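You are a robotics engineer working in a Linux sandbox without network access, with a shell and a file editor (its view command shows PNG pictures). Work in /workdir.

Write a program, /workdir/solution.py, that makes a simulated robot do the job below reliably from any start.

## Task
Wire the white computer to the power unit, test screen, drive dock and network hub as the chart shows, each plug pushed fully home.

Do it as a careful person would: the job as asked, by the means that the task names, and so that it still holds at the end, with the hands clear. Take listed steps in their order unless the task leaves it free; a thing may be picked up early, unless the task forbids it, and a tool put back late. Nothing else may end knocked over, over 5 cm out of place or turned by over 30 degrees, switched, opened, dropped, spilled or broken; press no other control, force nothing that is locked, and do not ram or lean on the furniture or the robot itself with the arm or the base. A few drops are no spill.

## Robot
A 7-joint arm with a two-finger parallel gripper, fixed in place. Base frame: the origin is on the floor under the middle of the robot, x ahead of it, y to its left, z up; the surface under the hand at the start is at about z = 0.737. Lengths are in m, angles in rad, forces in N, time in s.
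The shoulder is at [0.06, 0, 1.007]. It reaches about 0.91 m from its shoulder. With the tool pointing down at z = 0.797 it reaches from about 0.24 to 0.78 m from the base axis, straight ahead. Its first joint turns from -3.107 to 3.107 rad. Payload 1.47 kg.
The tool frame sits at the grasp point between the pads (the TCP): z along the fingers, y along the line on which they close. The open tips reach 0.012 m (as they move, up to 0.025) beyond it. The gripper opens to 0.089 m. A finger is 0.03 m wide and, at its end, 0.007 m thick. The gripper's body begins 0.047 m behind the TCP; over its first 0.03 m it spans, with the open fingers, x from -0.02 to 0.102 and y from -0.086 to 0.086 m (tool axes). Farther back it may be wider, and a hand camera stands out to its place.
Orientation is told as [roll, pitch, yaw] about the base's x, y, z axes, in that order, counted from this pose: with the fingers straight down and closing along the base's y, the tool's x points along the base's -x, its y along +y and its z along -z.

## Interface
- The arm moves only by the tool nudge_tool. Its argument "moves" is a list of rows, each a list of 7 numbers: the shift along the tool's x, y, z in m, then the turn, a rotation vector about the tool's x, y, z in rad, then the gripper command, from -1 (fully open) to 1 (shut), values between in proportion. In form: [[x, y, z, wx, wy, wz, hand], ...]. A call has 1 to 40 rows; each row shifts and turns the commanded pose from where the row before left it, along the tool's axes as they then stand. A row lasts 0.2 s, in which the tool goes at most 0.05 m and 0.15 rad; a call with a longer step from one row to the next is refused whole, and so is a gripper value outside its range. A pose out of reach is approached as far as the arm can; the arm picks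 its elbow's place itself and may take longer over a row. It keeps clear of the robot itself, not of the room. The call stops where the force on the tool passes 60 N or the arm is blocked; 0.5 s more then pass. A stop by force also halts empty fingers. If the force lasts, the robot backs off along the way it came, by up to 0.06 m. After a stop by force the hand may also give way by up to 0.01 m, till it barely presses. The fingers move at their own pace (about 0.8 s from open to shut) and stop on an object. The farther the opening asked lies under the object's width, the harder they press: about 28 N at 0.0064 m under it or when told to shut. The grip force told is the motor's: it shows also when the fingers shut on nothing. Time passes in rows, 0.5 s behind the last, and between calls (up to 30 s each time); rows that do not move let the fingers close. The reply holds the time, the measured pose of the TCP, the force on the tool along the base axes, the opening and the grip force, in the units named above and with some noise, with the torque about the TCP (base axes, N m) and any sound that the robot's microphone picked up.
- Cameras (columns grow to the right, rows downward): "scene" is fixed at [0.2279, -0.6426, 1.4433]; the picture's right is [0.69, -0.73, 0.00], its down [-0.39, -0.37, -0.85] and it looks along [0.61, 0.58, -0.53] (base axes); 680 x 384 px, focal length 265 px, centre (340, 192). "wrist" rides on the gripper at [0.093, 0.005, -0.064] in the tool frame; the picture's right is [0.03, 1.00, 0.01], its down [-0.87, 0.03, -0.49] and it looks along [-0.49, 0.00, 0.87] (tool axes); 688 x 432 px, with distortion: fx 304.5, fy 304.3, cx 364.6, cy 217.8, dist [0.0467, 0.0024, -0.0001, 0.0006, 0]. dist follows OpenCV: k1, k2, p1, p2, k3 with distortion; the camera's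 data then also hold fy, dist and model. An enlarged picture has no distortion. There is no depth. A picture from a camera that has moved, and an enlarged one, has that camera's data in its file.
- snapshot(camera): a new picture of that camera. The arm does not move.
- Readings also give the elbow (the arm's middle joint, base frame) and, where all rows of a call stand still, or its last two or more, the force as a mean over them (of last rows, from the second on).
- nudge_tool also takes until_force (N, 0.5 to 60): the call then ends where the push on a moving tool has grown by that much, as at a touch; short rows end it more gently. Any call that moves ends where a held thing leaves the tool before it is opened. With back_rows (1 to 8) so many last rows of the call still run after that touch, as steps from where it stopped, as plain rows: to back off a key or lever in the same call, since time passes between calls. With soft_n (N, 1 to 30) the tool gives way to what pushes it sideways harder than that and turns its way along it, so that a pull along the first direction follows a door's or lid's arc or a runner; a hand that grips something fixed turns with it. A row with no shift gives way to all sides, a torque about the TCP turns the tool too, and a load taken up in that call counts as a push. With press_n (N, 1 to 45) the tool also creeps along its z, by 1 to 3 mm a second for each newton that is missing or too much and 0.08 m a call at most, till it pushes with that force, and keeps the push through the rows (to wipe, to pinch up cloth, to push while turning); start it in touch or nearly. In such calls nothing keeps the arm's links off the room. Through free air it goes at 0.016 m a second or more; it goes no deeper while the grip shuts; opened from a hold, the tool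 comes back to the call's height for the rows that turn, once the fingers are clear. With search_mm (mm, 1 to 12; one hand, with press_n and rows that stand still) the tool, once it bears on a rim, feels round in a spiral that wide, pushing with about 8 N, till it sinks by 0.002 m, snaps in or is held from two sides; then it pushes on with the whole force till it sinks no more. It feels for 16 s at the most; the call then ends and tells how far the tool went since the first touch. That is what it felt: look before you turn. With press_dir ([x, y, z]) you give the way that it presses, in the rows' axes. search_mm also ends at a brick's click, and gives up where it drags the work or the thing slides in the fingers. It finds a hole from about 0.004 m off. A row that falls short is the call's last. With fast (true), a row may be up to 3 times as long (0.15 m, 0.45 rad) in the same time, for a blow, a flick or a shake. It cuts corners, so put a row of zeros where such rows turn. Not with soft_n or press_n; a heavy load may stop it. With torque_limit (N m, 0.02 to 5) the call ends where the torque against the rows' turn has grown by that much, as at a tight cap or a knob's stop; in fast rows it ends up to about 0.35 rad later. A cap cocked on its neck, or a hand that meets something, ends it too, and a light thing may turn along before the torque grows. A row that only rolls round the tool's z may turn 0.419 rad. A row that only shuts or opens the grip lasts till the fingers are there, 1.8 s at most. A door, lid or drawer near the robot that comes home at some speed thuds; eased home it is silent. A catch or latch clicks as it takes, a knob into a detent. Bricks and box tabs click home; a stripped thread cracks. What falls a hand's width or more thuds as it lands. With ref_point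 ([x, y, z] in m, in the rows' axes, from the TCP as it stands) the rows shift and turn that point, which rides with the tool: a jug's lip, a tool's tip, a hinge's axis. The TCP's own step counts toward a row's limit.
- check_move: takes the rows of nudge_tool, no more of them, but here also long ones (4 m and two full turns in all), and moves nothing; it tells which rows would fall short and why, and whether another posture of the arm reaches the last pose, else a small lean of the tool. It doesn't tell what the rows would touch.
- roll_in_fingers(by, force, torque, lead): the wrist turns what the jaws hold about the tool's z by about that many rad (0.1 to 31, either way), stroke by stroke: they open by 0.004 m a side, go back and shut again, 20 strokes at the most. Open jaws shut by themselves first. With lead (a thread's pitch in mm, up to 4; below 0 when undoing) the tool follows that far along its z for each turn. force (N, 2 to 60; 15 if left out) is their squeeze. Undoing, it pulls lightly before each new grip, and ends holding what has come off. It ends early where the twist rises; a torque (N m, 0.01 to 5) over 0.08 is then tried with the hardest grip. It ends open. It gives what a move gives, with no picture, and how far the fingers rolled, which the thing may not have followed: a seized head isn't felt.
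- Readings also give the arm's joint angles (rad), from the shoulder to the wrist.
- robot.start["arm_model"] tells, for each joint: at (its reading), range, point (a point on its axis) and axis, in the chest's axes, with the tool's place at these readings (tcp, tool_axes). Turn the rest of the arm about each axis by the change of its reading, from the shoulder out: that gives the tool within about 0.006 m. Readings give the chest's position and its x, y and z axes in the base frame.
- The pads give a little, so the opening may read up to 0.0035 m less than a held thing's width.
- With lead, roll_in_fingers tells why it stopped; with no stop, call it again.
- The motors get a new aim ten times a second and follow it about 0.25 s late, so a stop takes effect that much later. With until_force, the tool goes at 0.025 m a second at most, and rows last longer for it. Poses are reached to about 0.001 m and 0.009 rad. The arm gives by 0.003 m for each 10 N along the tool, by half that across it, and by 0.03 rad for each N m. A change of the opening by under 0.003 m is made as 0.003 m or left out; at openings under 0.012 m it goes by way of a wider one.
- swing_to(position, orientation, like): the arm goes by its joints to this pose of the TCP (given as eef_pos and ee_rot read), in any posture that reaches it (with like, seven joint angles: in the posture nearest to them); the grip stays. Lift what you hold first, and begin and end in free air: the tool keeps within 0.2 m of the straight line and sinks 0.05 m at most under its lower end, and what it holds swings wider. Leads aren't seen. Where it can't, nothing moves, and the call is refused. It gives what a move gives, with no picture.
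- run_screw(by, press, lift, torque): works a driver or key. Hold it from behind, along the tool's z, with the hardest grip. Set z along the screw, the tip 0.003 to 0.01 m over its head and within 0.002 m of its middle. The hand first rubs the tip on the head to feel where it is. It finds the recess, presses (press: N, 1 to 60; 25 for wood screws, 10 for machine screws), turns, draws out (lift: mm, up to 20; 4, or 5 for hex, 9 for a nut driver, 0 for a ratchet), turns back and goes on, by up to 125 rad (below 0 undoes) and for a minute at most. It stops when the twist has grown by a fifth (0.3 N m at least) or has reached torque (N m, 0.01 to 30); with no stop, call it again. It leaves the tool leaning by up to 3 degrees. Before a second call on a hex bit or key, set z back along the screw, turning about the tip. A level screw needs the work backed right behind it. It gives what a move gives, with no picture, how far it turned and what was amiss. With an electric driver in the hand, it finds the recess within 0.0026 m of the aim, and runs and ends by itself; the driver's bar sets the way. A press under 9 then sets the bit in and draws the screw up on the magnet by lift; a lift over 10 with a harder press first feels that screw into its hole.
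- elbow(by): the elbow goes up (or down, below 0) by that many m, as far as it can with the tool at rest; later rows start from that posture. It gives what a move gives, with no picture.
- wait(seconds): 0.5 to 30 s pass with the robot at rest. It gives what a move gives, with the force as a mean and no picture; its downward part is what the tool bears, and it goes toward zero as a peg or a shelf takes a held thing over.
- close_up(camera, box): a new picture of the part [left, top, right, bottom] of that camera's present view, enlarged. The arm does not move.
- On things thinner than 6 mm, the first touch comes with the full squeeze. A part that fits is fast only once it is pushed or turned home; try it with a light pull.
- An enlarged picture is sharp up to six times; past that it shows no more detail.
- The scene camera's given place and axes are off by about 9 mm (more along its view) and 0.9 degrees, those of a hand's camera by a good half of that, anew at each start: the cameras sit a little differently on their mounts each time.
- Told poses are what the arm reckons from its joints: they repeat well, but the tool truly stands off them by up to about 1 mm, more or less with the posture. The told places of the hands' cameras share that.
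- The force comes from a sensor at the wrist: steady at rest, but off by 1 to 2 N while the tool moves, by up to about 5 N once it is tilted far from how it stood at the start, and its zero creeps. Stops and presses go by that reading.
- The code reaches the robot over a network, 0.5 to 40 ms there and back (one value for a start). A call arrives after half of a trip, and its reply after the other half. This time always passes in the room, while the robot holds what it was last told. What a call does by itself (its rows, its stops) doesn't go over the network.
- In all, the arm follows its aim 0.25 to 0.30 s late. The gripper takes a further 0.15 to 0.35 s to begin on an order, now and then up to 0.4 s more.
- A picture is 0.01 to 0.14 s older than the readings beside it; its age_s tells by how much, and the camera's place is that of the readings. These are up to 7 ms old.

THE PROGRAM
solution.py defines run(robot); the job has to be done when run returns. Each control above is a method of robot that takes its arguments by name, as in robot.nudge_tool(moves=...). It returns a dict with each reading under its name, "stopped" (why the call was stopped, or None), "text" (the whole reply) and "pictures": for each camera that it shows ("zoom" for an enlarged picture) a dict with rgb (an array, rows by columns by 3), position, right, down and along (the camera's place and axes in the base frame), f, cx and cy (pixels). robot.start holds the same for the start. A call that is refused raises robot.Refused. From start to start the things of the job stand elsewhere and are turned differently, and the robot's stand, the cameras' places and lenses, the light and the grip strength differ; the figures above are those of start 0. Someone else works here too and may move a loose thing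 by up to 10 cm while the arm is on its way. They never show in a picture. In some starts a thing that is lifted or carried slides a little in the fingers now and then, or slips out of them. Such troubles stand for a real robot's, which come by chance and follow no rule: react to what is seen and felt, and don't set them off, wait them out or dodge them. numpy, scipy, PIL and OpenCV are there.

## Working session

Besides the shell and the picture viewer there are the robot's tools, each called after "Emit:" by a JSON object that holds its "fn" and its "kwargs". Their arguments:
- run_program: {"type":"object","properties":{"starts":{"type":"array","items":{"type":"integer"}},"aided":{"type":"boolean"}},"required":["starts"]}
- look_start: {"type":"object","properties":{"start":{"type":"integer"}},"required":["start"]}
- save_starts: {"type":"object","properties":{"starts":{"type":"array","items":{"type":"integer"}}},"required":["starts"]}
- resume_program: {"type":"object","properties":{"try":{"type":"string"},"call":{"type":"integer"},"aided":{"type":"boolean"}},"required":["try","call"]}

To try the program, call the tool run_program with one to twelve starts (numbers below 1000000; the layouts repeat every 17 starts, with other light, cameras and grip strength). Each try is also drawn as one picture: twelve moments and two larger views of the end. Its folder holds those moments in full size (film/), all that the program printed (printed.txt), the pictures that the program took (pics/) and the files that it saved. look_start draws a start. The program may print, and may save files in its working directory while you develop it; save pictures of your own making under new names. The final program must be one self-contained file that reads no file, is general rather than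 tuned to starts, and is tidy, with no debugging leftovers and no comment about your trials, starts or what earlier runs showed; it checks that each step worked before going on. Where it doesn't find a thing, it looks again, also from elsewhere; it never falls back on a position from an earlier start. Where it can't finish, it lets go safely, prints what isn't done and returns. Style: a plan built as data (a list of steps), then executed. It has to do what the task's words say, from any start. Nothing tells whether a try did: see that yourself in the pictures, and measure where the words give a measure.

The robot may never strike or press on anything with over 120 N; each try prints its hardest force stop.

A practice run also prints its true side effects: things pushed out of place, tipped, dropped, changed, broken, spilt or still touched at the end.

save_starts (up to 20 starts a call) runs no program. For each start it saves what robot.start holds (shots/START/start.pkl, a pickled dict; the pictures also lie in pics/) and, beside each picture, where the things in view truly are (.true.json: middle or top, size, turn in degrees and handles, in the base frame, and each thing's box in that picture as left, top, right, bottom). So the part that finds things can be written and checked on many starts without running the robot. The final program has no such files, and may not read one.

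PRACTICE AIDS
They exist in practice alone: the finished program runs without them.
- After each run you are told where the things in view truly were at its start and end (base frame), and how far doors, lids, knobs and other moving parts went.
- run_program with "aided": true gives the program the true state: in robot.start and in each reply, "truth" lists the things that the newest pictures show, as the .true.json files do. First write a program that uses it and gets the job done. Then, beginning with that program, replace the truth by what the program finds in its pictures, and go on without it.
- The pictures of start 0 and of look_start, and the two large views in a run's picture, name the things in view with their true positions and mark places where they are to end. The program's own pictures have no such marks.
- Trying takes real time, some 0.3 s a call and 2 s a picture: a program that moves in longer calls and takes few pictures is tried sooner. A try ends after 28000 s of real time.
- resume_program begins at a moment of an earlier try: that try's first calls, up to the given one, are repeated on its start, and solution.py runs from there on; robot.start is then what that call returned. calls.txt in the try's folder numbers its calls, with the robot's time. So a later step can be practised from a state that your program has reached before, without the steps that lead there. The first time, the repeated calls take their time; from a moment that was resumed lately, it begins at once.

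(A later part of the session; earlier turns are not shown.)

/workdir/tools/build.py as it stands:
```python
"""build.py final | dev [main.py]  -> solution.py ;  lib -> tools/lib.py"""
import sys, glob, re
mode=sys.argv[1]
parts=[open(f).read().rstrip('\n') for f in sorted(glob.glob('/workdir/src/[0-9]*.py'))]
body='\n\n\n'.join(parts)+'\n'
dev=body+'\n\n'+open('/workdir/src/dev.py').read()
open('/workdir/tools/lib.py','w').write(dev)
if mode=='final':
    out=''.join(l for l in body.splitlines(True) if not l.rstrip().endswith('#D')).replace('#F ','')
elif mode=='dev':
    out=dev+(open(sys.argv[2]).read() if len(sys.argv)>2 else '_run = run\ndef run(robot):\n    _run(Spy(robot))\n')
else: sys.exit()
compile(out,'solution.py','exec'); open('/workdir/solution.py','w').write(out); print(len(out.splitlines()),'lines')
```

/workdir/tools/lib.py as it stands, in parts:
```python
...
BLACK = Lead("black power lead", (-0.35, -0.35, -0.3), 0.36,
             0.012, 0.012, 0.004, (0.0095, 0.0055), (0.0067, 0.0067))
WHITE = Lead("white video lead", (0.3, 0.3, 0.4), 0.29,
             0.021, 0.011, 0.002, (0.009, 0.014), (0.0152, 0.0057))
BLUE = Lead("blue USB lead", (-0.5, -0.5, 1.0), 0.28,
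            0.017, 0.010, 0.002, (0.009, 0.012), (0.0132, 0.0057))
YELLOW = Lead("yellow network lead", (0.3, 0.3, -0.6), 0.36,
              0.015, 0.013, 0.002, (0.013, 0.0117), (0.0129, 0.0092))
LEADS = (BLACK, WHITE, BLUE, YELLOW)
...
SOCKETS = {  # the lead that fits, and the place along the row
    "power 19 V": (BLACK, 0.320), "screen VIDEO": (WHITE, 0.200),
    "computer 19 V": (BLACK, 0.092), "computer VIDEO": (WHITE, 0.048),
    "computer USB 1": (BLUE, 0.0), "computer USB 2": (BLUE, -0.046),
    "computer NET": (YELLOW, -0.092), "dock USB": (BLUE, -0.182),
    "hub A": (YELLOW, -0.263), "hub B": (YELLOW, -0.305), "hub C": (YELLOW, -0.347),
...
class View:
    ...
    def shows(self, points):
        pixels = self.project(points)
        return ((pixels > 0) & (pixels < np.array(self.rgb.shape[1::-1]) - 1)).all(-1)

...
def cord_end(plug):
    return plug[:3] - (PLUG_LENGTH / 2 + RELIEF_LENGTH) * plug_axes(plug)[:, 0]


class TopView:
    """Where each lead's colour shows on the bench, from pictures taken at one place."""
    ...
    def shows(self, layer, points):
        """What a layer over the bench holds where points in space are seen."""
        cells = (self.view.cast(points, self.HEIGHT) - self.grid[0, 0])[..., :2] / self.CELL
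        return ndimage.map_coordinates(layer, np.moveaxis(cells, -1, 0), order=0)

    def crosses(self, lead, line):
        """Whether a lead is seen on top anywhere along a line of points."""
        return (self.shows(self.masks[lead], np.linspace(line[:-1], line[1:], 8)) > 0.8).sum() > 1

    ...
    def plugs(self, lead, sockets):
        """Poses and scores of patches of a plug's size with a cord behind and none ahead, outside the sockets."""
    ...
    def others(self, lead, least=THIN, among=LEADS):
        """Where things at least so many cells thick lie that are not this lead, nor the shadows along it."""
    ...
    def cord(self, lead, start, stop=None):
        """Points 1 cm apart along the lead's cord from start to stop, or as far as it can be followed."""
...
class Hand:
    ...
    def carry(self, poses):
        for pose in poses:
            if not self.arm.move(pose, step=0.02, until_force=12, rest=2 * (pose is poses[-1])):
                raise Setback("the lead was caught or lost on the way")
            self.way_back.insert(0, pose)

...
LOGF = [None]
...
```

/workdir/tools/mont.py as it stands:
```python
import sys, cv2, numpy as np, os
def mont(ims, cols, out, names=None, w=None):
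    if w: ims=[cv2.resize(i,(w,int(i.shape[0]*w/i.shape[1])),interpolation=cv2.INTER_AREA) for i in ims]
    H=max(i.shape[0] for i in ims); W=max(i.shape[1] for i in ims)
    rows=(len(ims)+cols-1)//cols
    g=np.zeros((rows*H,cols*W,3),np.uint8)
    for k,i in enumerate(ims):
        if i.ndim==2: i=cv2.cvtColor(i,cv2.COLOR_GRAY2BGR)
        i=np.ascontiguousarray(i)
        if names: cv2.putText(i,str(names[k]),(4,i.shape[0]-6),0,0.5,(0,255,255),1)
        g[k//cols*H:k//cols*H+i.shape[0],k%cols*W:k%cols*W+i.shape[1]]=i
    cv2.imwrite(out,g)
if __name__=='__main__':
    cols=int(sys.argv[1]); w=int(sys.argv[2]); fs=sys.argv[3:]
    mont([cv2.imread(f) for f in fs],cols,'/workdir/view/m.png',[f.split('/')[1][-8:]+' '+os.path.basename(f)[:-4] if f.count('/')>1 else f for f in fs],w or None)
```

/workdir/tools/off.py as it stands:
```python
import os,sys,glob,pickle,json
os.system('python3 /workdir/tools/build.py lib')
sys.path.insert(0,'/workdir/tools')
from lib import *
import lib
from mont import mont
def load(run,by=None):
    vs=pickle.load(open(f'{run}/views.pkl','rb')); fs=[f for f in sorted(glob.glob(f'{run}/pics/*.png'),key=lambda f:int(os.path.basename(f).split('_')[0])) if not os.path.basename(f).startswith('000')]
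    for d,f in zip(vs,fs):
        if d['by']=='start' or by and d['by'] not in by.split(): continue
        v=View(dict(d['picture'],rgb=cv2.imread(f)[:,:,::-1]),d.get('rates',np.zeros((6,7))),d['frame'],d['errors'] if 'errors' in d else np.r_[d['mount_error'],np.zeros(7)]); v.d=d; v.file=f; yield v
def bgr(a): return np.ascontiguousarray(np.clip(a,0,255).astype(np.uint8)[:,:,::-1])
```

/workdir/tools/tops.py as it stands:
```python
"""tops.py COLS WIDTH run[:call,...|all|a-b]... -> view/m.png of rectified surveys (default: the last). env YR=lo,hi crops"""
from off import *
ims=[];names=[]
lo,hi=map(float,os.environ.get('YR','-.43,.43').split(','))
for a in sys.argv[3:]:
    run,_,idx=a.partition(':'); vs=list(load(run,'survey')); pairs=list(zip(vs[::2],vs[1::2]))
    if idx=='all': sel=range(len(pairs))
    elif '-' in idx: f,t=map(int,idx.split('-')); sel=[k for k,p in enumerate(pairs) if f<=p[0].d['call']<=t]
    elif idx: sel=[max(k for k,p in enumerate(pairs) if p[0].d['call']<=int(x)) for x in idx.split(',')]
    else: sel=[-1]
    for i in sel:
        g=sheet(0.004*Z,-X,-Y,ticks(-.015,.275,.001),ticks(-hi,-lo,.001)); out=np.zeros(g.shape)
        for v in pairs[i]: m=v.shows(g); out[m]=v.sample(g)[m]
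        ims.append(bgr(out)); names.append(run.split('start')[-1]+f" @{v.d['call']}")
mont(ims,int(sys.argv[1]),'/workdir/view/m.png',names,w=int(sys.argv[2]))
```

```bash
cd /workdir && cat src/40_leads.py src/20_arm.py
```

```text
THIN, THICK = 2, 8  # cells of a top view that a cord fills at least, and that only a plug fills


def ramp(values, low, high):
    return np.clip((values - low) / (high - low), 0, 1)


def plug_axes(plug):
    """A plug's pose is [x, y, z, heading, pitch, roll] of its body's middle; its x runs to the tip."""
    heading, pitch, roll = plug[3:6]
    return Rotation.from_euler("ZYX", [heading, -pitch, roll]).as_matrix()


def cord_end(plug):
    return plug[:3] - (PLUG_LENGTH / 2 + RELIEF_LENGTH) * plug_axes(plug)[:, 0]


class TopView:
    """Where each lead's colour shows on the bench, from pictures taken at one place."""

    CELL, HEIGHT = 0.001, 0.005

    def __init__(self, *views):
        self.view = views[0]
        self.grid = sheet(self.HEIGHT * Z, X, Y, ticks(BENCH_FRONT, -0.002, self.CELL),
                          ticks(BENCH_RIGHT, BENCH_LEFT, self.CELL))
        self.seen = np.zeros(self.grid.shape[:2], bool)
        contrast = np.zeros(self.grid.shape, np.float32)
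        for view in views:
            shown = view.shows(self.grid)
            if shown.any():
                colours = np.log(view.sample(self.grid) + 5)
                colours[~shown] = np.median(colours[shown], axis=0)
                bench = ndimage.median_filter(colours[::4, ::4], size=(15, 25, 1))
                contrast[shown] = (colours - cv2.resize(bench, shown.shape[::-1]))[shown]
                self.seen |= shown
        red, green, blue = cv2.split(cv2.GaussianBlur(contrast, (0, 0), 0.6))
        tint, tone = (red + green) / 2 - blue, (red + green + blue) / 3
        self.tint, self.tone = tint, tone  #D
        grey = ramp(abs(tint), 0.35, 0.2)
        self.masks = {YELLOW: ramp(tint, 0.35, 0.7), BLUE: ramp(tint, -0.2, -0.45),
                      WHITE: ramp(tone, 0.12, 0.27) * grey,
                      BLACK: ndimage.grey_closing(ramp(tone, -0.3, -0.6), 5) * grey * (tone < 0.1)}

    def shows(self, layer, points):
        """What a layer over the bench holds where points in space are seen."""
        cells = (self.view.cast(points, self.HEIGHT) - self.grid[0, 0])[..., :2] / self.CELL
        return ndimage.map_coordinates(layer, np.moveaxis(cells, -1, 0), order=0)

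    def crosses(self, lead, line):
        """Whether a lead is seen on top anywhere along a line of points."""
        return (self.shows(self.masks[lead], np.linspace(line[:-1], line[1:], 8)) > 0.8).sum() > 1

    def near(self, point, radius):
        return np.linalg.norm(self.grid - self.view.cast(point, self.HEIGHT), axis=-1) < radius

    def hide_tip(self, lead, plug):
        """Keeps a plug's own metal tip from being taken for another lead."""
        tip = self.near(plug[:3] + (PLUG_LENGTH + lead.tip[0]) / 2 * plug_axes(plug)[:, 0], np.hypot(*lead.tip) / 2)
        for other in {WHITE, BLACK} - {lead}:
            self.masks[other][tip] = 0

    def thickest(self, lead):
        return self.grid.reshape(-1, 3)[ndimage.uniform_filter(self.masks[lead], 21).argmax()]

    def plugs(self, lead, sockets):
        """Poses and scores of patches of a plug's size with a cord behind and none ahead, outside the sockets."""
        across, along = np.meshgrid(around(0.04, self.CELL), around(0.04, self.CELL))
        headings = np.linspace(-np.pi, np.pi, 48, endpoint=False)
        end, side = PLUG_LENGTH / 2, lead.width / 2
        scores = []
        for heading in headings:
            ahead = along * np.cos(heading) + across * np.sin(heading)
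            aside = abs(across * np.cos(heading) - along * np.sin(heading))
            body = abs(ahead) < end
            parts = ((0.8, body & (aside > 0.0038) & (aside < side)), (0.2, body & (aside < 0.0038)),
                     (-0.3, body & (aside > side + 0.002) & (aside < side + 0.006)),
                     (-0.3, (abs(abs(ahead) - end - 0.005) < 0.003) & (abs(aside - 0.008) < 0.003)),
                     (0.25, (abs(ahead + end + 0.011) < 0.009) & (aside < 0.002)),
                     (-0.25, (abs(ahead - end - 0.016) < 0.005) & (aside < 0.003)))
            kernel = np.float32(sum(weight * part / part.sum() for weight, part in parts))
            scores.append(cv2.filter2D(self.masks[lead], -1, kernel, borderType=cv2.BORDER_CONSTANT))
        score, best = np.max(scores, axis=0), np.argmax(scores, axis=0)
        for socket, out, down in itertools.product(sockets, (0.0, 0.015), (0.0, SOCKET_HEIGHT)):
            score[self.near(socket - out * X - down * Z, 0.02)] = 0
        found = []
        while len(found) < 2 and score.max() > 0.55:
            cell = np.unravel_index(score.argmax(), score.shape)
            place = self.view.cast(self.grid[cell], lead.height / 2)
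            found.append((np.r_[place, headings[best[cell]], 0.0, 0.0], score[cell]))
            score[self.near(place, 0.028)] = 0
        return found

    def others(self, lead, least=THIN, among=LEADS):
        """Where things at least so many cells thick lie that are not this lead, nor the shadows along it."""
        own = ndimage.maximum_filter(self.masks[lead], 7) > 0.5
        square = np.ones((least, least))
        found = np.zeros_like(own)
        for other in set(among) - {lead}:
            found |= ndimage.binary_opening((self.masks[other] > 0.6) & ~(own & (other == BLACK)), square)
        if lead == WHITE and YELLOW in among:  # the other plugs' shiny tips look white too
            bodies = ndimage.binary_opening(self.masks[YELLOW] + self.masks[BLUE] > 0.6, np.ones((THICK, THICK)))
            found |= ndimage.binary_dilation(bodies, iterations=10) & (self.masks[WHITE] > 0.6)
        labels = ndimage.label(found)[0]
        return (np.bincount(labels.ravel()) > 40)[labels] & found

    def cord(self, lead, start, stop=None):
        """Points 1 cm apart along the lead's cord from start to stop, or as far as it can be followed."""
        own = self.masks[lead][::2, ::2]
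        covered = ndimage.maximum_filter(self.others(lead) | ~self.seen, 5, mode="constant", cval=1)[::2, ::2]
        cost = np.minimum(1 + 40 * (1 - ndimage.uniform_filter(own, 2)) ** 2, np.where(covered, 5, 41)).ravel()
        index = np.arange(own.size).reshape(own.shape)
        steps = ((index[1:], index[:-1], 1), (index[:, 1:], index[:, :-1], 1),
                 (index[1:, 1:], index[:-1, :-1], 1.4), (index[1:, :-1], index[:-1, 1:], 1.4))
        graph = sum(sparse.csr_matrix((length * (cost[one] + cost[other]).ravel(), (one.ravel(), other.ravel())),
                                      shape=(own.size, own.size)) for one, other, length in steps)
        places = self.grid[::2, ::2].reshape(-1, 3)

        def nearest(point):
            return np.linalg.norm(places - self.view.cast(point, self.HEIGHT), axis=1).argmin()

        distance, previous = dijkstra(graph, directed=False, indices=nearest(start), return_predecessors=True)
        if stop is None:
            path = [np.argmax(distance * (own.ravel() > 0.8) * (distance < 3 * lead.cord / self.CELL))]
        else:
            path = [nearest(stop)]
        while previous[path[-1]] >= 0:
            path.append(previous[path[-1]])
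        line = ndimage.gaussian_filter1d(places[path[::-1]], 2, axis=0, mode="nearest")
        run = np.r_[0, np.linalg.norm(np.diff(line, axis=0), axis=1).cumsum()]
        line = np.transpose([np.interp(ticks(0, run[-1], 0.01), run, values) for values in line.T])
        return self.view.cast(line, CORD_WIDTH / 2)


def filled(tops, layers, points):
    """Which of the points lie in something that each top view shows in its layer."""
    return np.all([top.shows(layer, points) for top, layer in zip(tops, layers)], axis=0)


def outline(view, lead, plug, hidden):
    """Points on the core of the rounded body that give its outline in a view, and the outward ways.

    Left out are the stretch where the cord leaves and a hidden width of the front.
    """
    half = np.array([PLUG_LENGTH, lead.width, lead.height]) / 2 - lead.corner
    corners = half * np.array(list(itertools.product((-1, 1), repeat=3)))

    def flat(points):
        pixels = view.project(plug[:3] + points @ plug_axes(plug).T) - view.project(plug[:3])
        return pixels @ [1, 1j] * view.pixel_size(plug[:3])

    hull = corners[cv2.convexHull(np.float32(np.c_[flat(corners).real, flat(corners).imag]), returnPoints=False)[:, 0]]
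    ends = np.roll(hull, -1, axis=0)
    runs = flat(ends) - flat(hull)
    points, angles = [], []
    for start, stop, run, bend in zip(hull, ends, runs, np.angle(np.roll(runs, -1) / runs)):
        straight, curved = round(abs(run) / 0.001), round(abs(bend) * lead.corner / 0.0005)
        points.extend([*np.linspace(start, stop, straight), *[stop] * curved])
        angles.extend(np.angle(-1j * run) + np.r_[np.zeros(straight), np.linspace(0, bend, curved + 2)[1:-1]])
    points, normals = np.array(points), np.exp(1j * np.array(angles))
    rim = (flat(points) + lead.corner * normals) * np.exp(-1j * np.angle(flat(0.01 * X)))
    shown = 2 * abs(rim.imag) > np.where(rim.real > 0, hidden, RELIEF_WIDTH + 0.001)
    return points[shown], np.c_[normals.real, normals.imag][shown]


def fit_plug(views, lead, guess, spread, seated=False):
    """Fits a plug's pose to its outlines; gives the pose and the share of the outline that agrees."""
    hidden = lead.width - 0.001 if seated else lead.tip[1] + 0.0015 if lead == WHITE else 0.0
    likenesses = [cv2.GaussianBlur(np.log(view.rgb + 12) @ np.float32(lead.colour), (0, 0), 1.0) for view in views]
    if lead in (BLUE, YELLOW):  # the edge between the bench and a lead of the opposite colour must not count
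        likenesses = [image.clip(np.median(image) - 0.1) for image in likenesses]
    spread = np.r_[spread, 0.0002]
    frame = about_z(guess[3])

    def posed(change):
        return guess + np.r_[frame @ change[:3], change[3:6]]

    def rim(change, view, points, normals):
        """The last entry of the change is how much wider the plug looks than it is."""
        plug = posed(change)
        places = plug[:3] + points @ plug_axes(plug).T
        scale = view.picture["f"] / ((places - view.place) @ view.axes[:, 2])
        return view.project(places) + normals * ((lead.corner + change[6]) * scale)[:, None], scale

    def misses(change):
        errors = []
        for view, points, normals, found in edges:
            pixels, scale = rim(change, view, points, normals)
            errors.extend(((pixels - found) * normals).sum(-1) / scale)
        return np.array(errors)

    def misfit(change):
        return np.r_[np.arctan(3 * misses(change) / reach) * reach / 0.0009, change / spread]

    fits = []
    for start in (0.0, -0.8, 0.8):
        change = start * spread[0] * np.eye(7)[0]
        for reach in (0.004, 0.0025, 0.0015, 0.0008):
            edges, total = [], 0
            for view, likeness in zip(views, likenesses):
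                points, normals = outline(view, lead, posed(change), hidden)
                pixels, scale = rim(change, view, points, normals)
                play = sum(((rim(change + step, view, points, normals)[0] - pixels) * normals).sum(-1) ** 2
                           for step in np.diag(spread)) ** 0.5 / scale
                offsets = around(reach + 0.0004, 0.00005)
                lines = np.float32(pixels[:, None] + normals[:, None] * np.outer(scale, offsets)[..., None])
                profiles = cv2.remap(likeness, lines, None, cv2.INTER_LINEAR, borderMode=cv2.BORDER_REPLICATE)
                drop = -20 * ndimage.gaussian_filter1d(profiles, 3, order=1)
                drop *= abs(offsets) < np.minimum(reach, 2 * play)[:, None]
                best, clear = drop.argmax(-1), drop.max(-1) > 0.2
                edges.append((view, points[clear], normals[clear], lines[np.arange(len(lines)), best][clear]))
                total += len(points)
            change = least_squares(misfit, change, x_scale=spread, max_nfev=20).x
        fits.append((posed(change), (abs(misses(change)) < 0.0004).sum() / total))
        if fits[-1][1] >= max(f[1] for f in fits): LAST['edges'] = edges; LAST['rims'] = [rim(change, v, *outline(v, lead, posed(change), hidden))[0] for v in views]; LAST['bias'] = change[6]  #D
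    return max(fits, key=lambda fit: fit[1])


def fit_loose(views, lead, guess, eye):
    """The pose of a plug that lies flat, is tilted or hangs along the line of sight from the eye; or None."""
    sight = (eye - guess[:3]) / (eye[2] - guess[2])
    tilt = 0.001 if lead.width == lead.height else 0.15  # a round plug's roll neither shows nor matters
    flat, share = fit_plug(views, lead, guess, [0.004, 0.003, 0.00006, 0.15, 0.005, 0.001])
    log('inspect', flat, share, LAST['bias'], versus(lead, flat) if DEV['truth'] else ''); LAST['share'] = LAST['flat'] = share  #D
    best, needed = flat if share > 0.5 else None, max(share + 0.12, 0.62)
    for rise, roll in ((0.0, 0.0), (0.003, np.pi / 2), (0.009, 0.0), (0.018, 0.0), (0.027, 0.0)):
        if needed < 1.0 and not (roll and lead.width == lead.height):
            plug = np.r_[guess[:3] + rise * sight, guess[3], 0.0, roll]
            plug, _ = fit_plug(views, lead, plug, [0.004, 0.003, 0.004, 0.15, 0.02, tilt / 8])
            plug, share = fit_plug(views, lead, plug, [0.001, 0.001, 0.002, 0.05, 0.15, tilt])
            log('inspect', plug, share, LAST['bias'], versus(lead, plug) if DEV['truth'] else '')  #D
            if share > needed and (lead != BLACK or plug[2] > flat[2] + 0.004):  # its shadow seems to raise it
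                best, needed = plug, share + 0.12
                LAST['share'] = share  #D
    return best


def fit_roll(views, lead, plug):
    """Settles between the rolls that give a plug nearly the same outline."""
    fits = []
    for roll in (0.0, 0.35, -0.35, 0.7, -0.7, np.pi / 2):
        rough, _ = fit_plug(views, lead, np.r_[plug[:5], roll], [0.002, 0.002, 0.004, 0.05, 0.02, 0.02])
        fits.append(fit_plug(views, lead, rough, [0.001, 0.001, 0.002, 0.05, 0.15, 0.15]))
        log('fit_roll', *fits[-1], LAST['bias'], versus(lead, fits[-1][0]))  #D
    return max(fits, key=lambda fit: fit[1] - 0.03 * abs(fit[0][5]))[0]
def corrected(place, axes, rates, frame, errors):
    """Takes a told pose to the bench frame, allowing for the offsets of the joints' readings."""
    slip = rates @ errors[6:]
    back = about_z(-frame[3])
    return back @ (place + slip[:3] - frame[:3]), back @ Rotation.from_rotvec(slip[3:]).as_matrix() @ axes


def mounted(place, axes, errors):
    """Allows for how the camera sits on its mount."""
    return place + axes @ errors[:3], axes @ Rotation.from_rotvec(errors[3:6]).as_matrix()


class View:
    """A picture of the hand's camera, with the camera's pose in the bench frame."""

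    def __init__(self, picture, rates, frame, errors):
        self.picture = picture
        self.rgb = np.asarray(picture["rgb"], np.float32)
        axes = Rotation.from_matrix(np.column_stack([picture["right"], picture["down"], picture["along"]]))
        self.told = np.array(picture["position"], float), axes.as_matrix(), rates
        self.correct(frame, errors)

    def correct(self, frame, errors):
        self.place, self.axes = mounted(*corrected(*self.told, frame, errors), errors)

    def project(self, points):
        lens = self.picture
        local = (points - self.place) @ self.axes
        flat = local[..., :2] / np.maximum(local[..., 2:], 1e-3)
        if "dist" in lens:
            square = (flat ** 2).sum(-1, keepdims=True).clip(0, 3)
            flat = flat * (1 + lens["dist"][0] * square + lens["dist"][1] * square ** 2)
        return flat * [lens["f"], lens.get("fy", lens["f"])] + [lens["cx"], lens["cy"]]

    def cast(self, points, height):
        """Where the lines of sight through the points meet a level plane."""
        rays = points - self.place
        return self.place + rays * (height - self.place[2]) / rays[..., 2:]

    def shows(self, points):
        pixels = self.project(points)
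        return ((pixels > 0) & (pixels < np.array(self.rgb.shape[1::-1]) - 1)).all(-1)

    def sample(self, grid):
        pixels = self.project(grid).astype(np.float32)
        return cv2.remap(self.rgb, pixels, None, cv2.INTER_LINEAR, borderMode=cv2.BORDER_REPLICATE)

    def pixel_size(self, point):
        return np.linalg.norm(point - self.place) / self.picture["f"]


class Arm:
    """The robot, driven and read in the bench frame."""

    def __init__(self, robot):
        self.robot = robot
        self.reading = robot.start
        self.frame = np.array([0.0, 0.0, ROUGH_BENCH_HEIGHT, 0.0])  # origin and turn in the base frame
        self.errors = np.zeros(13)  # shift and turn of the camera on its mount, offsets of the joints
        self.opening = FULL_OPENING
        self.aim = np.zeros(6)
        self.aim = self.pose()
        self.lens = self._view(robot.start["pictures"]["wrist"])
        axes = hand_axes(self.aim)
        self.mount = axes.T @ (self.lens.place - self.aim[:3]), axes.T @ self.lens.axes

    def set_frame(self, frame):
        place = about_z(self.frame[3]) @ self.aim[:3] + self.frame[:3] - frame[:3]
        self.aim = np.r_[about_z(-frame[3]) @ place, self.aim[3] + self.frame[3] - frame[3], self.aim[4:]]
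        self.frame = np.array(frame)

    def _chain(self, joints, point):
        """The tool's place and axes at these joint angles, and how each joint moves a point on it."""
        model = self.robot.start["arm_model"]
        turn, shift, rates = np.eye(3), np.array(self.robot.start["chest position"]), []
        for pivot, hinge, angle in zip(model["point"], np.array(model["axis"]), np.subtract(joints, model["at"])):
            centre = turn @ pivot + shift
            rates.append(np.r_[np.cross(turn @ hinge, point - centre), turn @ hinge])
            turn = turn @ Rotation.from_rotvec(hinge * angle).as_matrix()
            shift = centre - turn @ pivot
        return turn @ model["tcp"] + shift, turn @ np.transpose(model["tool_axes"]), np.transpose(rates)

    def pose(self):
        place = np.array(self.reading["eef_pos"])
        axes = Rotation.from_euler("xyz", self.reading["ee_rot"]).as_matrix() * [-1, -1, 1]
        rates = self._chain(self.reading["joint angles"], place)[2]
        place, axes = corrected(place, axes, rates, self.frame, self.errors)
        heading, roll, tilt = Rotation.from_matrix(axes).as_euler("ZXY")
        return np.r_[place, self.aim[3] + wrap(heading - self.aim[3]), -tilt, roll]

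    def force(self):
        return about_z(-self.frame[3]) @ self.reading.get("mean force", self.reading["contact_force"])

    def grip_width(self):
        return self.reading["grip_width"]

    def _path(self, poses, step, turn):
        path = [self.aim]
        for pose in poses:
            change = pose - path[-1]
            count = int(max(np.linalg.norm(change[:3]) / step, np.linalg.norm(change[3:]) / turn)) + 1
            path.extend(np.linspace(path[-1], pose, count + 1)[1:])
        return path

    def _rows(self, path):
        grip = float(np.clip(1 - 2 * self.opening / FULL_OPENING, -1, 1))
        rows = []
        for before, after in zip(path, path[1:]):
            back = hand_axes(before).T
            turn = Rotation.from_matrix(back @ hand_axes(after)).as_rotvec()
            rows.append(np.r_[back @ (after - before)[:3], turn, grip].tolist())
        return rows

    def move(self, *poses, step=0.04, rest=0, **options):
        """Goes through the poses and rests for some rows; tells whether it got there."""
        path = self._path(poses, step, 0.14)
        path += path[-1:] * rest
        for first in range(0, len(path) - 1, 40):
            part = path[first:first + 41]
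            self.reading = self.robot.nudge_tool(moves=self._rows(part), **options)
            self.aim = part[-1]
            if self.reading["stopped"] or any("out of reach" in key for key in self.reading):
                self.aim = self.pose()
                return False
        return True

    def can_move(self, *poses):
        rows = self._rows(self._path(poses, 0.2, 0.5))
        try:
            return "would fall short" not in self.robot.check_move(moves=rows)
        except self.robot.Refused:
            return False

    def grip(self, opening):
        self.opening = opening
        self.move(rest=1)

    def _posture(self, place, axes):
        """Joint angles that reach a base frame pose with the elbow up and the wrist unwound."""
        joints = np.array([np.arctan2(place[1], place[0]), -0.3, 0.0, 1.8, 0.0, 1.1, 0.0])
        freedom = np.array([1, 1, 0.02, 1, 1, 1, 1])
        for _ in range(40):
            tool, tool_axes, rates = self._chain(joints, place)
            twist = Rotation.from_matrix(axes @ tool_axes.T).as_rotvec()
            change = freedom * (rates.T @ np.linalg.solve(
                rates * freedom @ rates.T + 1e-4 * np.eye(6), np.r_[place - tool, twist]))
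            joints += change / max(1, abs(change).max() / 0.3)
        return joints

    def swing(self, pose):
        """Goes to a pose high above the bench, and into a relaxed posture."""
        turn = about_z(self.frame[3])
        place, axes = turn @ pose[:3] + self.frame[:3], turn @ hand_axes(pose)
        joints = self._posture(place, axes)
        for stages in (1, 4):  # a change too wide for one swing is made in several
            if abs(joints - self.reading["joint angles"]).max() > 0.3:
                self._swing_through(np.linspace(self.reading["joint angles"], joints, stages + 1)[1:])
        self.move(pose, rest=1)

    def _swing_through(self, postures):
        for joints in postures:
            place, axes, _ = self._chain(joints, np.zeros(3))
            try:
                self.reading = self.robot.swing_to(
                    position=place.tolist(), like=joints.tolist(),
                    orientation=Rotation.from_matrix(axes * [-1, 1, -1]).as_euler("xyz").tolist())
            except self.robot.Refused:
                log('swing refused')  #D
                return
            self.aim = self.pose()
            self.aim[3] = wrap(self.aim[3])
            if self.reading["stopped"]:
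                log('*swing STOPPED', self.reading["stopped"])  #D
                return

    def unwind(self):
        """Turns the upright hand to the middle of the last joint's range."""
        self.move(self.aim + [0, 0, 0, self.reading["joint angles"][6], 0, 0])
        self.aim = np.r_[self.aim[:3], wrap(self.aim[3]), self.aim[4:]]

    def camera(self, pose):
        """The camera's place and axes with the hand at a pose."""
        place, axes = self.mount
        hand = hand_axes(pose)
        return mounted(pose[:3] + hand @ place, hand @ axes, self.errors)

    def _view(self, picture):
        rates = self._chain(self.reading["joint angles"], np.array(picture["position"]))[2]
        return View(picture, rates, self.frame, self.errors)

    def look(self, point=None, width=None):
        """A picture of the whole view, or one enlarged to about that width around a point."""
        if point is None:
            return self._view(self.robot.snapshot(camera="wrist")["pictures"]["wrist"])
        self.lens.place, self.lens.axes = self.camera(self.pose())
        full = np.array(self.lens.rgb.shape[1::-1])
        size = full * np.clip(width / self.lens.pixel_size(point) / full[0], 1 / 6, 0.9)
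        corner = np.clip(self.lens.project(point) - size / 2, 0, full - size)
        box = np.r_[corner, corner + size].round().astype(int).tolist()
        return self._view(self.robot.close_up(camera="wrist", box=box)["pictures"]["zoom"])
```

```bash
cd /workdir && tools/py tools/tops.py 1 1100 runs/029_start3402:29,121,160,205,353 2>&1 | tail -3
```

```text
(no output)
```

View /workdir/view/m.png

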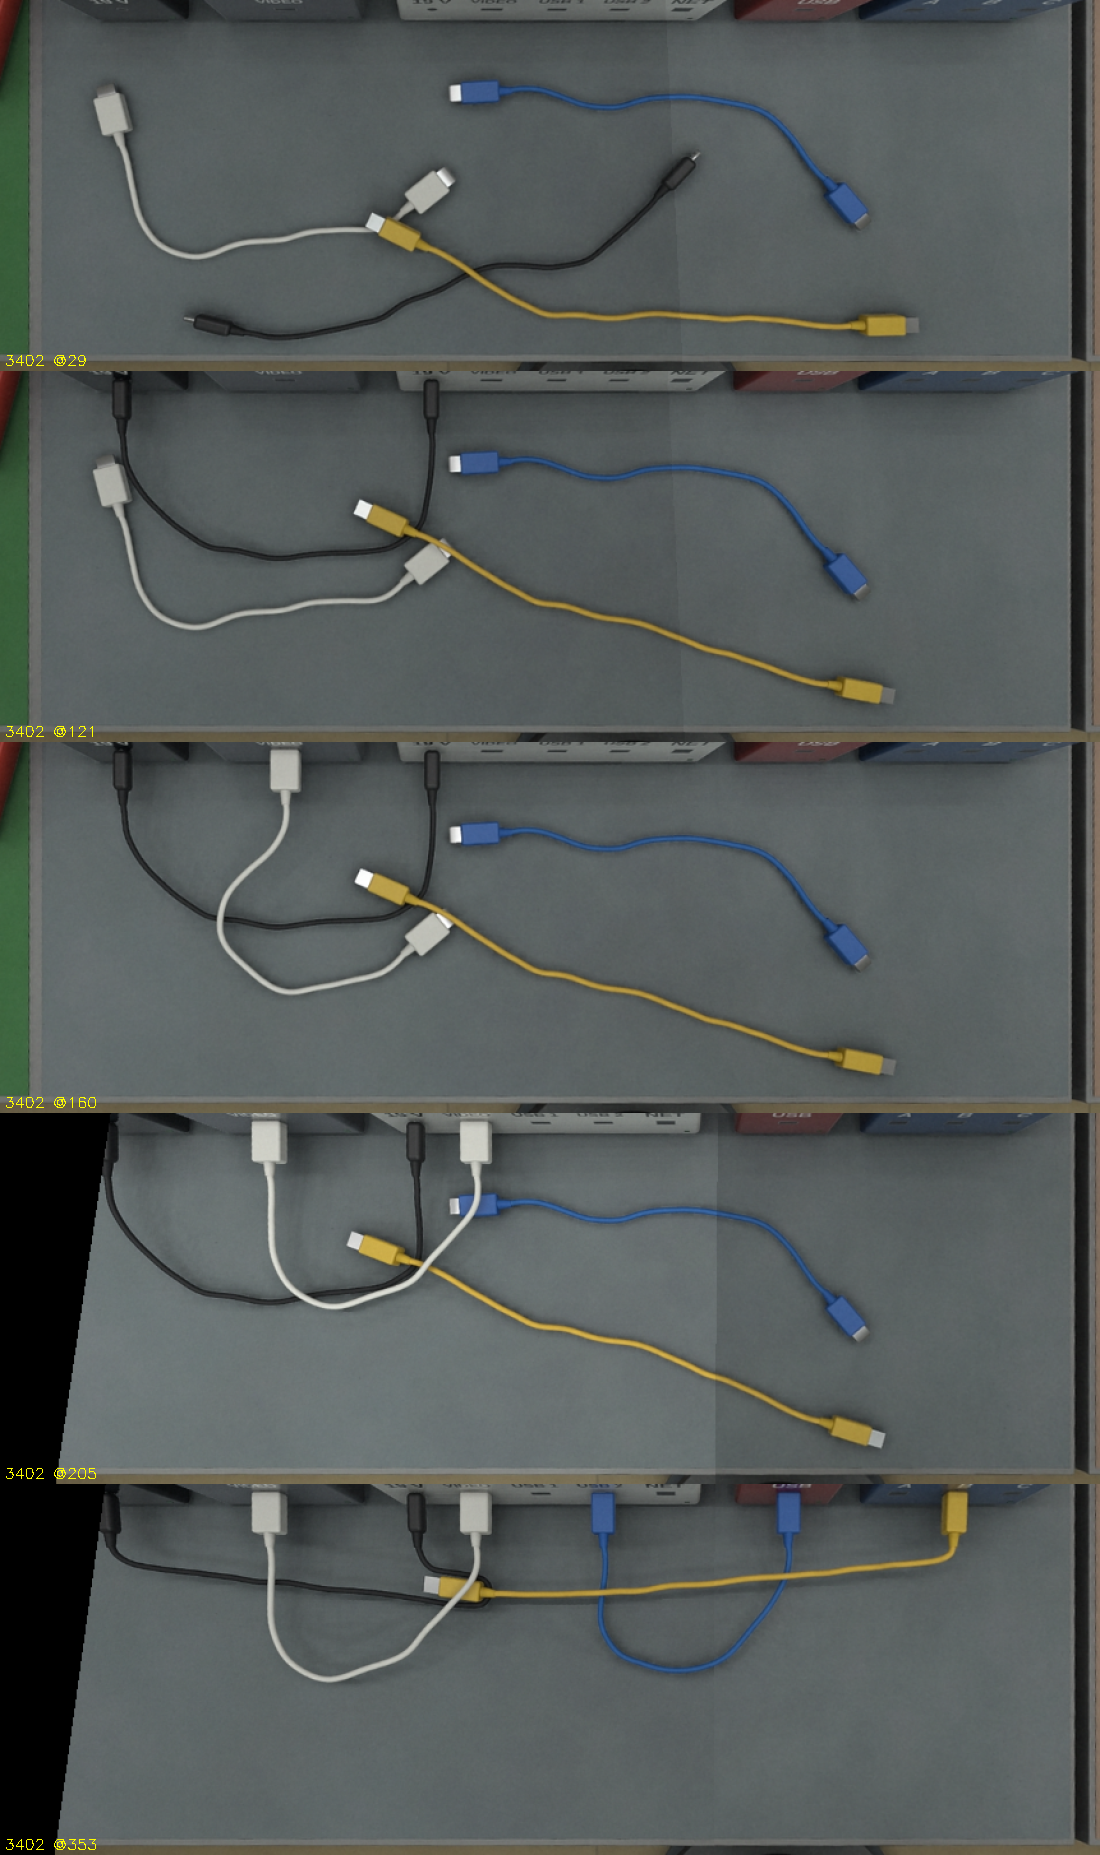

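```bash
cd /workdir && cat tools/off.py tools/tops.py src/dev.py | cut -c1-200; ls runs | sed 's/_.*//' | uniq -c | tr '\n' ' '; nproc; df -h . | tail -1
```

```text
import os,sys,glob,pickle,json
os.system('python3 /workdir/tools/build.py lib')
sys.path.insert(0,'/workdir/tools')
from lib import *
import lib
from mont import mont
def load(run,by=None):
    vs=pickle.load(open(f'{run}/views.pkl','rb')); fs=[f for f in sorted(glob.glob(f'{run}/pics/*.png'),key=lambda f:int(os.path.basename(f).split('_')[0])) if not os.path.basename(f).startswith('000'
    for d,f in zip(vs,fs):
        if d['by']=='start' or by and d['by'] not in by.split(): continue
        v=View(dict(d['picture'],rgb=cv2.imread(f)[:,:,::-1]),d.get('rates',np.zeros((6,7))),d['frame'],d['errors'] if 'errors' in d else np.r_[d['mount_error'],np.zeros(7)]); v.d=d; v.file=f; yield v
def bgr(a): return np.ascontiguousarray(np.clip(a,0,255).astype(np.uint8)[:,:,::-1])
"""tops.py COLS WIDTH run[:call,...|all|a-b]... -> view/m.png of rectified surveys (default: the last). env YR=lo,hi crops"""
from off import *
ims=[];names=[]
lo,hi=map(float,os.environ.get('YR','-.43,.43').split(','))
for a in sys.argv[3:]:
    run,_,idx=a.partition(':'); vs=list(load(run,'survey')); pairs=list(zip(vs[::2],vs[1::2]))
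    if idx=='all': sel=range(len(pairs))
    elif '-' in idx: f,t=map(int,idx.split('-')); sel=[k for k,p in enumerate(pairs) if f<=p[0].d['call']<=t]
    elif idx: sel=[max(k for k,p in enumerate(pairs) if p[0].d['call']<=int(x)) for x in idx.split(',')]
    else: sel=[-1]
    for i in sel:
        g=sheet(0.004*Z,-X,-Y,ticks(-.015,.275,.001),ticks(-hi,-lo,.001)); out=np.zeros(g.shape)
        for v in pairs[i]: m=v.shows(g); out[m]=v.sample(g)[m]
        ims.append(bgr(out)); names.append(run.split('start')[-1]+f" @{v.d['call']}")
mont(ims,int(sys.argv[1]),'/workdir/view/m.png',names,w=int(sys.argv[2]))
# ---- development aids
import pickle, time, sys
np.set_printoptions(precision=4, suppress=True, linewidth=220)
LAST = {}
LOGF = [None]
DEV = dict(call=0, arm=None, truth=None, views=[], t=0)
def log(*a):
    a = [round(float(x), 4) if isinstance(x, (float, np.floating)) else x for x in a]
    if LOGF[0] is not False: print(f"[{DEV['call']} {DEV['t']}]", *a, file=LOGF[0] or sys.stdout, flush=True)
class Spy:
    def __init__(s, robot):
        s._r = robot; s.start = robot.start; s.Refused = robot.Refused
        LOGF[0] = open('log.txt', 'w')
    def __getattr__(s, name):
        def call(**k):
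            DEV['call'] += 1
            try: r = getattr(s._r, name)(**k)
            except s.Refused as e:
                log('   REFUSED', name, str(e)[:200]); raise
            DEV['t'] = r.get('time_s', DEV['t'])
            if r.get('truth') and name in ('snapshot', 'close_up'): DEV['truth'] = r['truth']
            if name == 'check_move' and 'would fall short' in r: log('   short', str(r['would fall short'])[:160])
            return r
        return call
def _caller():
    f = sys._getframe(2)
    while f.f_code.co_name in ('two_views', '<listcomp>'): f = f.f_back
    return f.f_code.co_name
_move, _look, _init = Arm.move, Arm.look, Arm.__init__
def _dmove(s, *p, **k):
    ok = _move(s, *p, **k); r = s.reading
    log('   mv', sys._getframe(1).f_code.co_name, s.pose().round(4), 'err', ((s.pose() - (p[-1] if p else s.aim))[:3] * 1000).round(1), 'F', s.force().round(1), 'w', r['grip_width'], 'q', np.round(r['
    return ok
def _dlook(s, *a):
    v = _look(s, *a)
    DEV['views'].append(dict(call=DEV['call'], by=_caller(), tag=DEV.get('tag'), frame=s.frame, errors=s.errors, rates=v.told[2], pose=s.pose(), aim=s.aim, opening=s.opening, width=s.grip_width(), tru
                             plugged=set(DEV['bench'].plugged) if 'bench' in DEV else set(), sockets=dict(DEV['bench'].sockets) if 'bench' in DEV else None,
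                             picture={k: x for k, x in v.picture.items() if k != 'rgb'}))
    pickle.dump(DEV['views'], open('views.pkl', 'wb'))
    return v
_binit = Bench.__init__
def _dbinit(s, *a):
    _binit(s, *a); DEV['bench'] = s
Arm.move, Arm.look, Bench.__init__ = _dmove, _dlook, _dbinit
def true_plugs(truth, frame, lead):
    """[(body centre, heading, tilt)] in the bench frame"""
    col = lead.name.split()[0]; out = []; B = about_z(-frame[3])
    for t in truth or []:
        if t['name'] == col + ' plug':
            c = B @ (np.array(t['centre']) - frame[:3]); h = np.radians(t['yaw'] + 90) - frame[3]
            out.append((c, wrap(h), t.get('tilt', 0)))
    return out
def versus(lead, plug, truth=None, frame=None):
    """truth minus estimate, in the plug's heading frame (mm), heading (deg), tilt"""
    c = true_plugs(truth or DEV['truth'], DEV['bench'].arm.frame if frame is None else frame, lead)
    if not c: return ''
    p, h, t = min(c, key=lambda x: np.linalg.norm(x[0] - plug[:3]))
    d = about_z(-plug[3]) @ (p - plug[:3]) - (lead.tip[0] - RELIEF_LENGTH) / 2 * X
    return f'TRUE{(d * 1000).round(1)} {np.degrees(wrap(2 * (h - plug[3])) / 2):.0f} {t}'
      1 002       4 004       1 005       1 006       2 007       1 008       1 009       1 010       1 011       3 012      12 013       4 014       6 015       1 016       1 017       8 018       8 019       8 020      10 021       1 022       1 023       1 024       8 025       1 026      12 027       8 028      10 029 2
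/dev/vda        252G  5.6G   76G   7% /
```

```bash
cd /workdir && cat tools/resume.py tools/summ.py | cut -c1-220; sed -n 1,40p src/30_row.py
```

```text
"""resume.py RUN CALL [python statement] : dev build that goes on from a survey's first picture (CALL)"""
import sys,pickle,os,base64
run,call=sys.argv[1],int(sys.argv[2])
vs=pickle.load(open(run+'/views.pkl','rb')); d=[v for v in vs if v['call']==call][0]
st=pickle.load(open('/workdir/shots/15/start.pkl','rb'))
state={k:d[k] for k in ('frame','errors','mount','sockets','plugged','aim','opening')}; state['lens']=vs[0]['picture']; state['model']=st['arm_model']
open('/tmp/main.py','w').write(f'''
import base64
S=pickle.loads(base64.b64decode({base64.b64encode(pickle.dumps(state))!r}))
def run(robot):
    {sys.argv[3] if len(sys.argv)>3 else 'pass'}
    robot=Spy(robot); st=dict(robot.nudge_tool(moves=[[0]*6+[1-2*S['opening']/FULL_OPENING]])); st['arm_model']=robot.start.get('arm_model',S['model'])
    st['pictures']=robot.snapshot(camera='wrist')['pictures']; robot.start=st
    DEV['views'].append(dict(by='start',call=0))
    arm=Arm(robot); arm.frame,arm.errors,arm.mount,arm.aim,arm.opening=[S[k] for k in ('frame','errors','mount','aim','opening')]
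    bench=Bench(arm); bench.sockets,bench.plugged,bench.located=S['sockets'],S['plugged'],True
    bench.chart={{BLACK:['power 19 V','computer 19 V'],WHITE:['screen VIDEO','computer VIDEO'],BLUE:['computer USB 2','dock USB'],YELLOW:['computer NET','hub B']}}
    hand=Hand(bench)
    for step in make_plan(bench,hand)[:6]: execute(step._replace(tries=DEV.get('tries',5)),hand)
    Wirer(bench,hand).survey(0.0); print(len(bench.plugged),'plugged')
''')
os.system('python3 /workdir/tools/build.py dev /tmp/main.py')
"""summ.py RUNDIR... : one line per event of interest"""
import sys,re
for d in sys.argv[1:]:
    out=[]; peak=0; n=0
    for l in open(d+'/log.txt'):
        m=re.match(r'\[(\d+) [\d.]+\] (.*)',l)
        if not m: continue
        c,t=m.groups()
        if t.startswith('push'):
            f=float(re.findall(r'\[([^\]]*)\]',t)[1].split()[0]); peak=max(peak,-f); n+=1
        elif t.startswith('SEATED'):
            out.append("ok" if peak<32 and n<20 else f"ok({peak:.0f}N/{n})"); peak=n=0
        elif t.startswith('SETBACK'): out.append(f'@{c} !!{t[8:].split()[0]} '+t.split('lead ',1)[-1]+(f' {peak:.0f}N/{n}' if n else '')); peak=n=0
        elif 'STOP' in t and "mv hover" not in t and "STOP None" not in t and not ('mv rub' in t and 'changed by' in t): out.append(f'@{c} STOP {t.split()[1]}:'+t.split('STOP')[1][:60].strip())
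        elif 'REFUSED' in t: out.append(f'@{c} refused')
        elif t.startswith('*'): out.append(f'@{c} {t[1:]}')
        elif t.startswith('   mv') and re.search(r'thud|crack',t): out.append(f'@{c} THUD')
    print(d.split('/')[-1]+':',re.sub(' +',' ','; '.join(out)).replace('0.','.').replace('stopped in row','row').replace('the force on the tool changed by as much','force'))
def match_row(view):
    """Finds the line on which the units' faces stand by their colours; gives score, place and turn."""
    cell = 0.004
    xs, ys = ticks(-0.038, 0.046, cell), ticks(-0.39, 0.36, cell)
    pattern = np.zeros((len(xs), len(ys), 3), np.float32)
    for _, right, left, colour in UNITS:
        pattern[np.ix_(xs > 0, (ys > right) & (ys < left))] = np.log(colour)
    opponents = np.float32([[0.2, 1, 0.5], [0.2, -1, 0.5], [0.2, 0, -1]])
    pattern = pattern @ opponents
    best = (-1.0, None, 0.0)
    for turn in ticks(-0.7, 0.7, 0.02):
        grid = sheet(view.place * [1, 1, 0], level(turn), level(turn + np.pi / 2),
                     ticks(-0.2, 0.55, cell), ticks(-0.75, 0.75, cell))
        plan = np.log(view.sample(grid) + 25) @ opponents
        shown = view.shows(grid)
        plan[~shown] = np.median(plan[shown], axis=0)
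        _, score, _, (column, row) = cv2.minMaxLoc(cv2.matchTemplate(plan, pattern, cv2.TM_CCOEFF_NORMED))
        if score > best[0]:
            best = (score, grid[row, column] - about_z(turn) @ [xs[0], ys[0], 0], turn)
    return best


def socket_likeness(view, place, lead, cell, margin):
    """How well an empty socket, a dark hole with a rim, fits the face at each cell around a place."""
    width, height = lead.hole
    across, down = np.meshgrid(*[around(size / 2 + 0.0035, cell) for size in lead.hole])
    outside = (np.hypot(across, down) - width / 2 if width == height
               else np.maximum(abs(across) - width / 2, abs(down) - height / 2))
    soft = max(0.0003, 1.5 * view.pixel_size(place))
    hole = np.clip(0.5 - outside / soft, 0, 1)
    rim = np.clip(0.5 - (outside - 0.0008) / soft, 0, 1) - hole
    shapes = [np.float32(shape - shape.mean()) for shape in (hole, rim)]
    unmix = np.linalg.inv([[(one * other).sum() for one in shapes] for other in shapes])
    rows, columns = (around(cell * (count // 2 + margin), cell) for count in hole.shape)
    face = view.sample(sheet(place, -Z, -Y, rows, columns))
    window = np.ones(hole.shape, np.float32)
    explained = spread = tones = 0
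    for channel in cv2.split(cv2.GaussianBlur(face - face.mean((0, 1)), (0, 0), 0.8)):
        sums = np.stack([cv2.matchTemplate(channel, shape, cv2.TM_CCORR) for shape in shapes], -1)
        tones = tones + sums @ unmix
```

```bash
cd /workdir && cat > tools/snare.py <<'E'
from off import *
lib.LOGF[0]=False
CH={BLACK:['power 19 V','computer 19 V'],WHITE:['screen VIDEO','computer VIDEO'],BLUE:['computer USB 2','dock USB'],YELLOW:['computer NET','hub B']}
out=[]
for run in sorted(glob.glob('runs/02[015789]_*')):
    vs=list(load(run,'survey')); pairs=list(zip(vs[::2],vs[1::2])); done=set()
    for k,p in enumerate(pairs[:-1]):
        pl=p[0].d['plugged']; n={l:sum(SOCKETS[s][0]==l for s in pl) for l in LEADS}
        lead=next((l for l in LEADS if n[l]<2),None)
        if lead in (None,BLACK) or n[lead] or lead in done: continue
        done.add(lead)
        top=TopView(*p); found=top.plugs(lead,[])
        if len(found)<2: continue
        a,b=sorted([f[0] for f in found],key=lambda q:-q[1] if lead!=WHITE else q[1])  # inner first
        line=top.cord(lead,cord_end(a),cord_end(b))
        res=[]
        for o in LEADS:
            if n[o]==2:
                m=ndimage.binary_dilation(top.others(lead,among=[o]),iterations=7)
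                hit=np.nonzero(top.shows(m,line))[0]
                if len(hit): res.append(f"{o.name[:3]}:{'under' if top.crosses(o,line) else 'OVER'}{hit[0]}-{hit[-1]}/{len(line)}")
        if any('OVER' in r for r in res): print(run[5:].replace('start',''),p[1].d['call'],pairs[k+1][1].d['call'],lead.name[:3],a[:2].round(2),*res,flush=True)
E
timeout 560 tools/py tools/snare.py
```

```text
020_9 165 216 whi [-0.1  -0.05] bla:OVER21-27/29
021_25 109 148 whi [-0.13 -0.01] bla:OVER29-29/30
025_24 312 358 yel [-0.03  0.18] bla:OVER6-6/35 whi:OVER8-8/35
025_25 112 137 whi [-0.14 -0.01] bla:OVER29-29/30
025_31 310 346 yel [-0.1  0.1] whi:OVER0-0/35 blu:under11-22/35
027_1707 322 366 yel [-0.06  0.2 ] bla:OVER5-6/35 whi:OVER8-8/35
027_1717 295 336 yel [-0.11  0.14] whi:OVER0-2/35 blu:under17-32/35
028_1717 299 341 yel [-0.11  0.14] whi:OVER1-3/35 blu:under17-32/35
028_25 111 151 whi [-0.14 -0.01] bla:OVER29-29/30
029_3407 320 363 yel [-0.05  0.2 ] bla:OVER6-6/35 whi:OVER8-9/35
029_3410 339 383 yel [-0.02  0.12] whi:under6-6/35 blu:OVER19-24/35
029_3416 377 418 yel [-0.08  0.08] blu:OVER17-18/35
```

```bash
cd /workdir && python3 tools/summ.py runs/029_start3402 | cut -c1-500; grep -n "loose" runs/029_start3402/log.txt | cut -c1-170 | sed -n 5,9p;  YR=-0.1,0.25 tools/py tools/tops.py 3 420 runs/029_start3402:300-345 runs/025_start31:310,346 runs/027_start1717:295,336
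```

```text
029_start3402: ok; ok; ok; ok; ok; @250 covered; @251 drag blu 4 [-.12 -.01] [-.05 -.05]; @255 STOP draw_out:row 6: force; @269 high ; ok; ok; @361 covered; @361 !!yellow the lead cannot be got at; @375 covered; @375 !!yellow the lead cannot be got at; @390 covered; @390 !!yellow the lead cannot be got at; @404 covered; @404 !!yellow the lead cannot be got at; @419 covered; @419 !!yellow the lead cannot be got at; @434 covered; @434 !!yellow the lead cannot be got at; @448 covered; @448 !!yellow
250:[205 279.6] loose [(1.19, array([-0.143, -0.231, -2.356])), (0.95, array([-0.058,  0.055,  1.702]))]
298:[246 334.6] loose [(1.21, array([-0.081,  0.05 ,  1.047]))]
319:[264 374.0] loose [(1.21, array([-0.135,  0.003,  1.178]))]
375:[306 432.1] loose [(1.19, array([-0.234, -0.237, -1.963])), (1.15, array([-0.094,  0.128,  1.178]))]
436:[353 504.4] loose [(1.0, array([-0.067,  0.069,  1.44 ]))]
```

View /workdir/view/m.png

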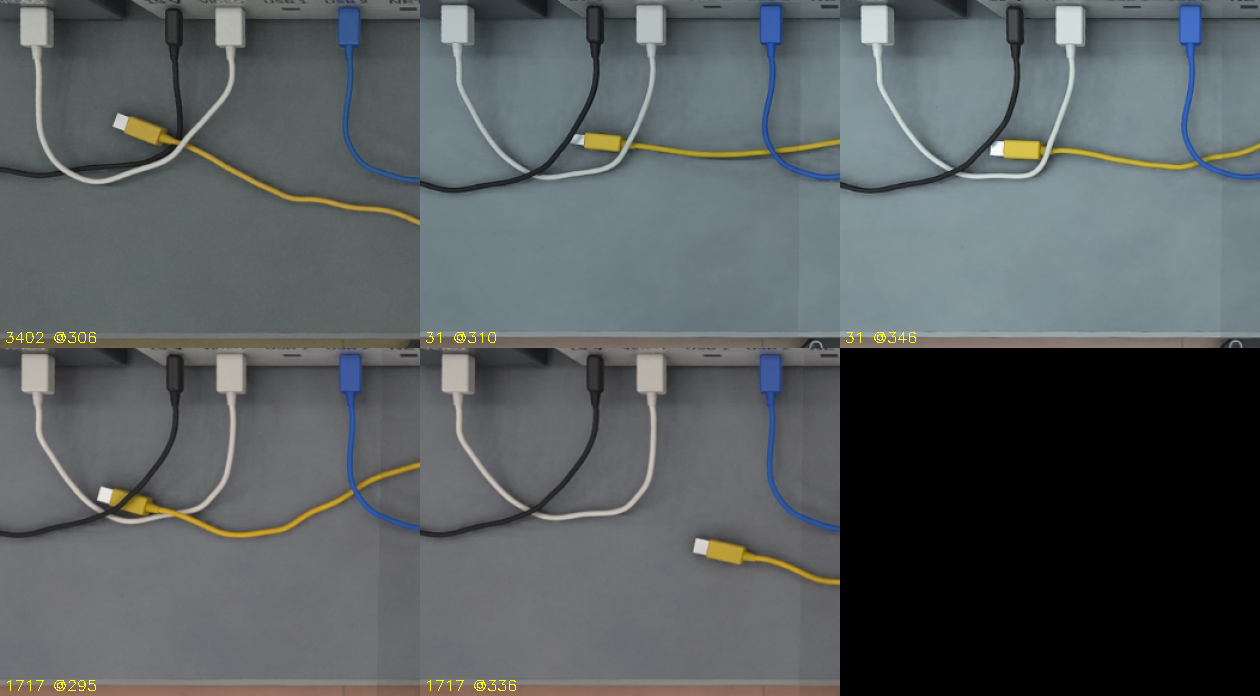

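```bash
cd /workdir && tools/lg runs/029_start3402 322 334 | cut -c1-150; echo; grep -h "mv carry" runs/02[5789]*/log.txt | python3 -c "
import sys,re,numpy as np
F=[np.array(re.search(r'F \[([^\]]*)\]',l).group(1).split(),float) for l in sys.stdin]
n=np.linalg.norm(F,axis=1); print(len(n),np.percentile(n,[50,90,99,100]).round(1))"; grep -c "mv carry.*STOP s" runs/02[5789]*/log.txt | grep -v ":0"
```

```text
329 regard [-.5 -.3 .] [-.0024 -.0002 .0002] .87 TRUE[.4 1. .2] -0 88
331 push [-12. .7 -1.] [-.2 -.1 -.1] [-.001 -.004 .]
332 push [-10.5 .5 .5] [-3.6 -.1 2.9] [.001 -.002 .]
333 push [-8.7 .3 .9] [-2.8 -.5 1.3] [-.001 -.004 .]
334 push [-6.3 .4 .8] [-1.7 . -.4] [-.001 -.008 .002]

2509 [0.9 2.  2.9 5.6]
runs/025_start25/log.txt:1
runs/028_start12/log.txt:1
```

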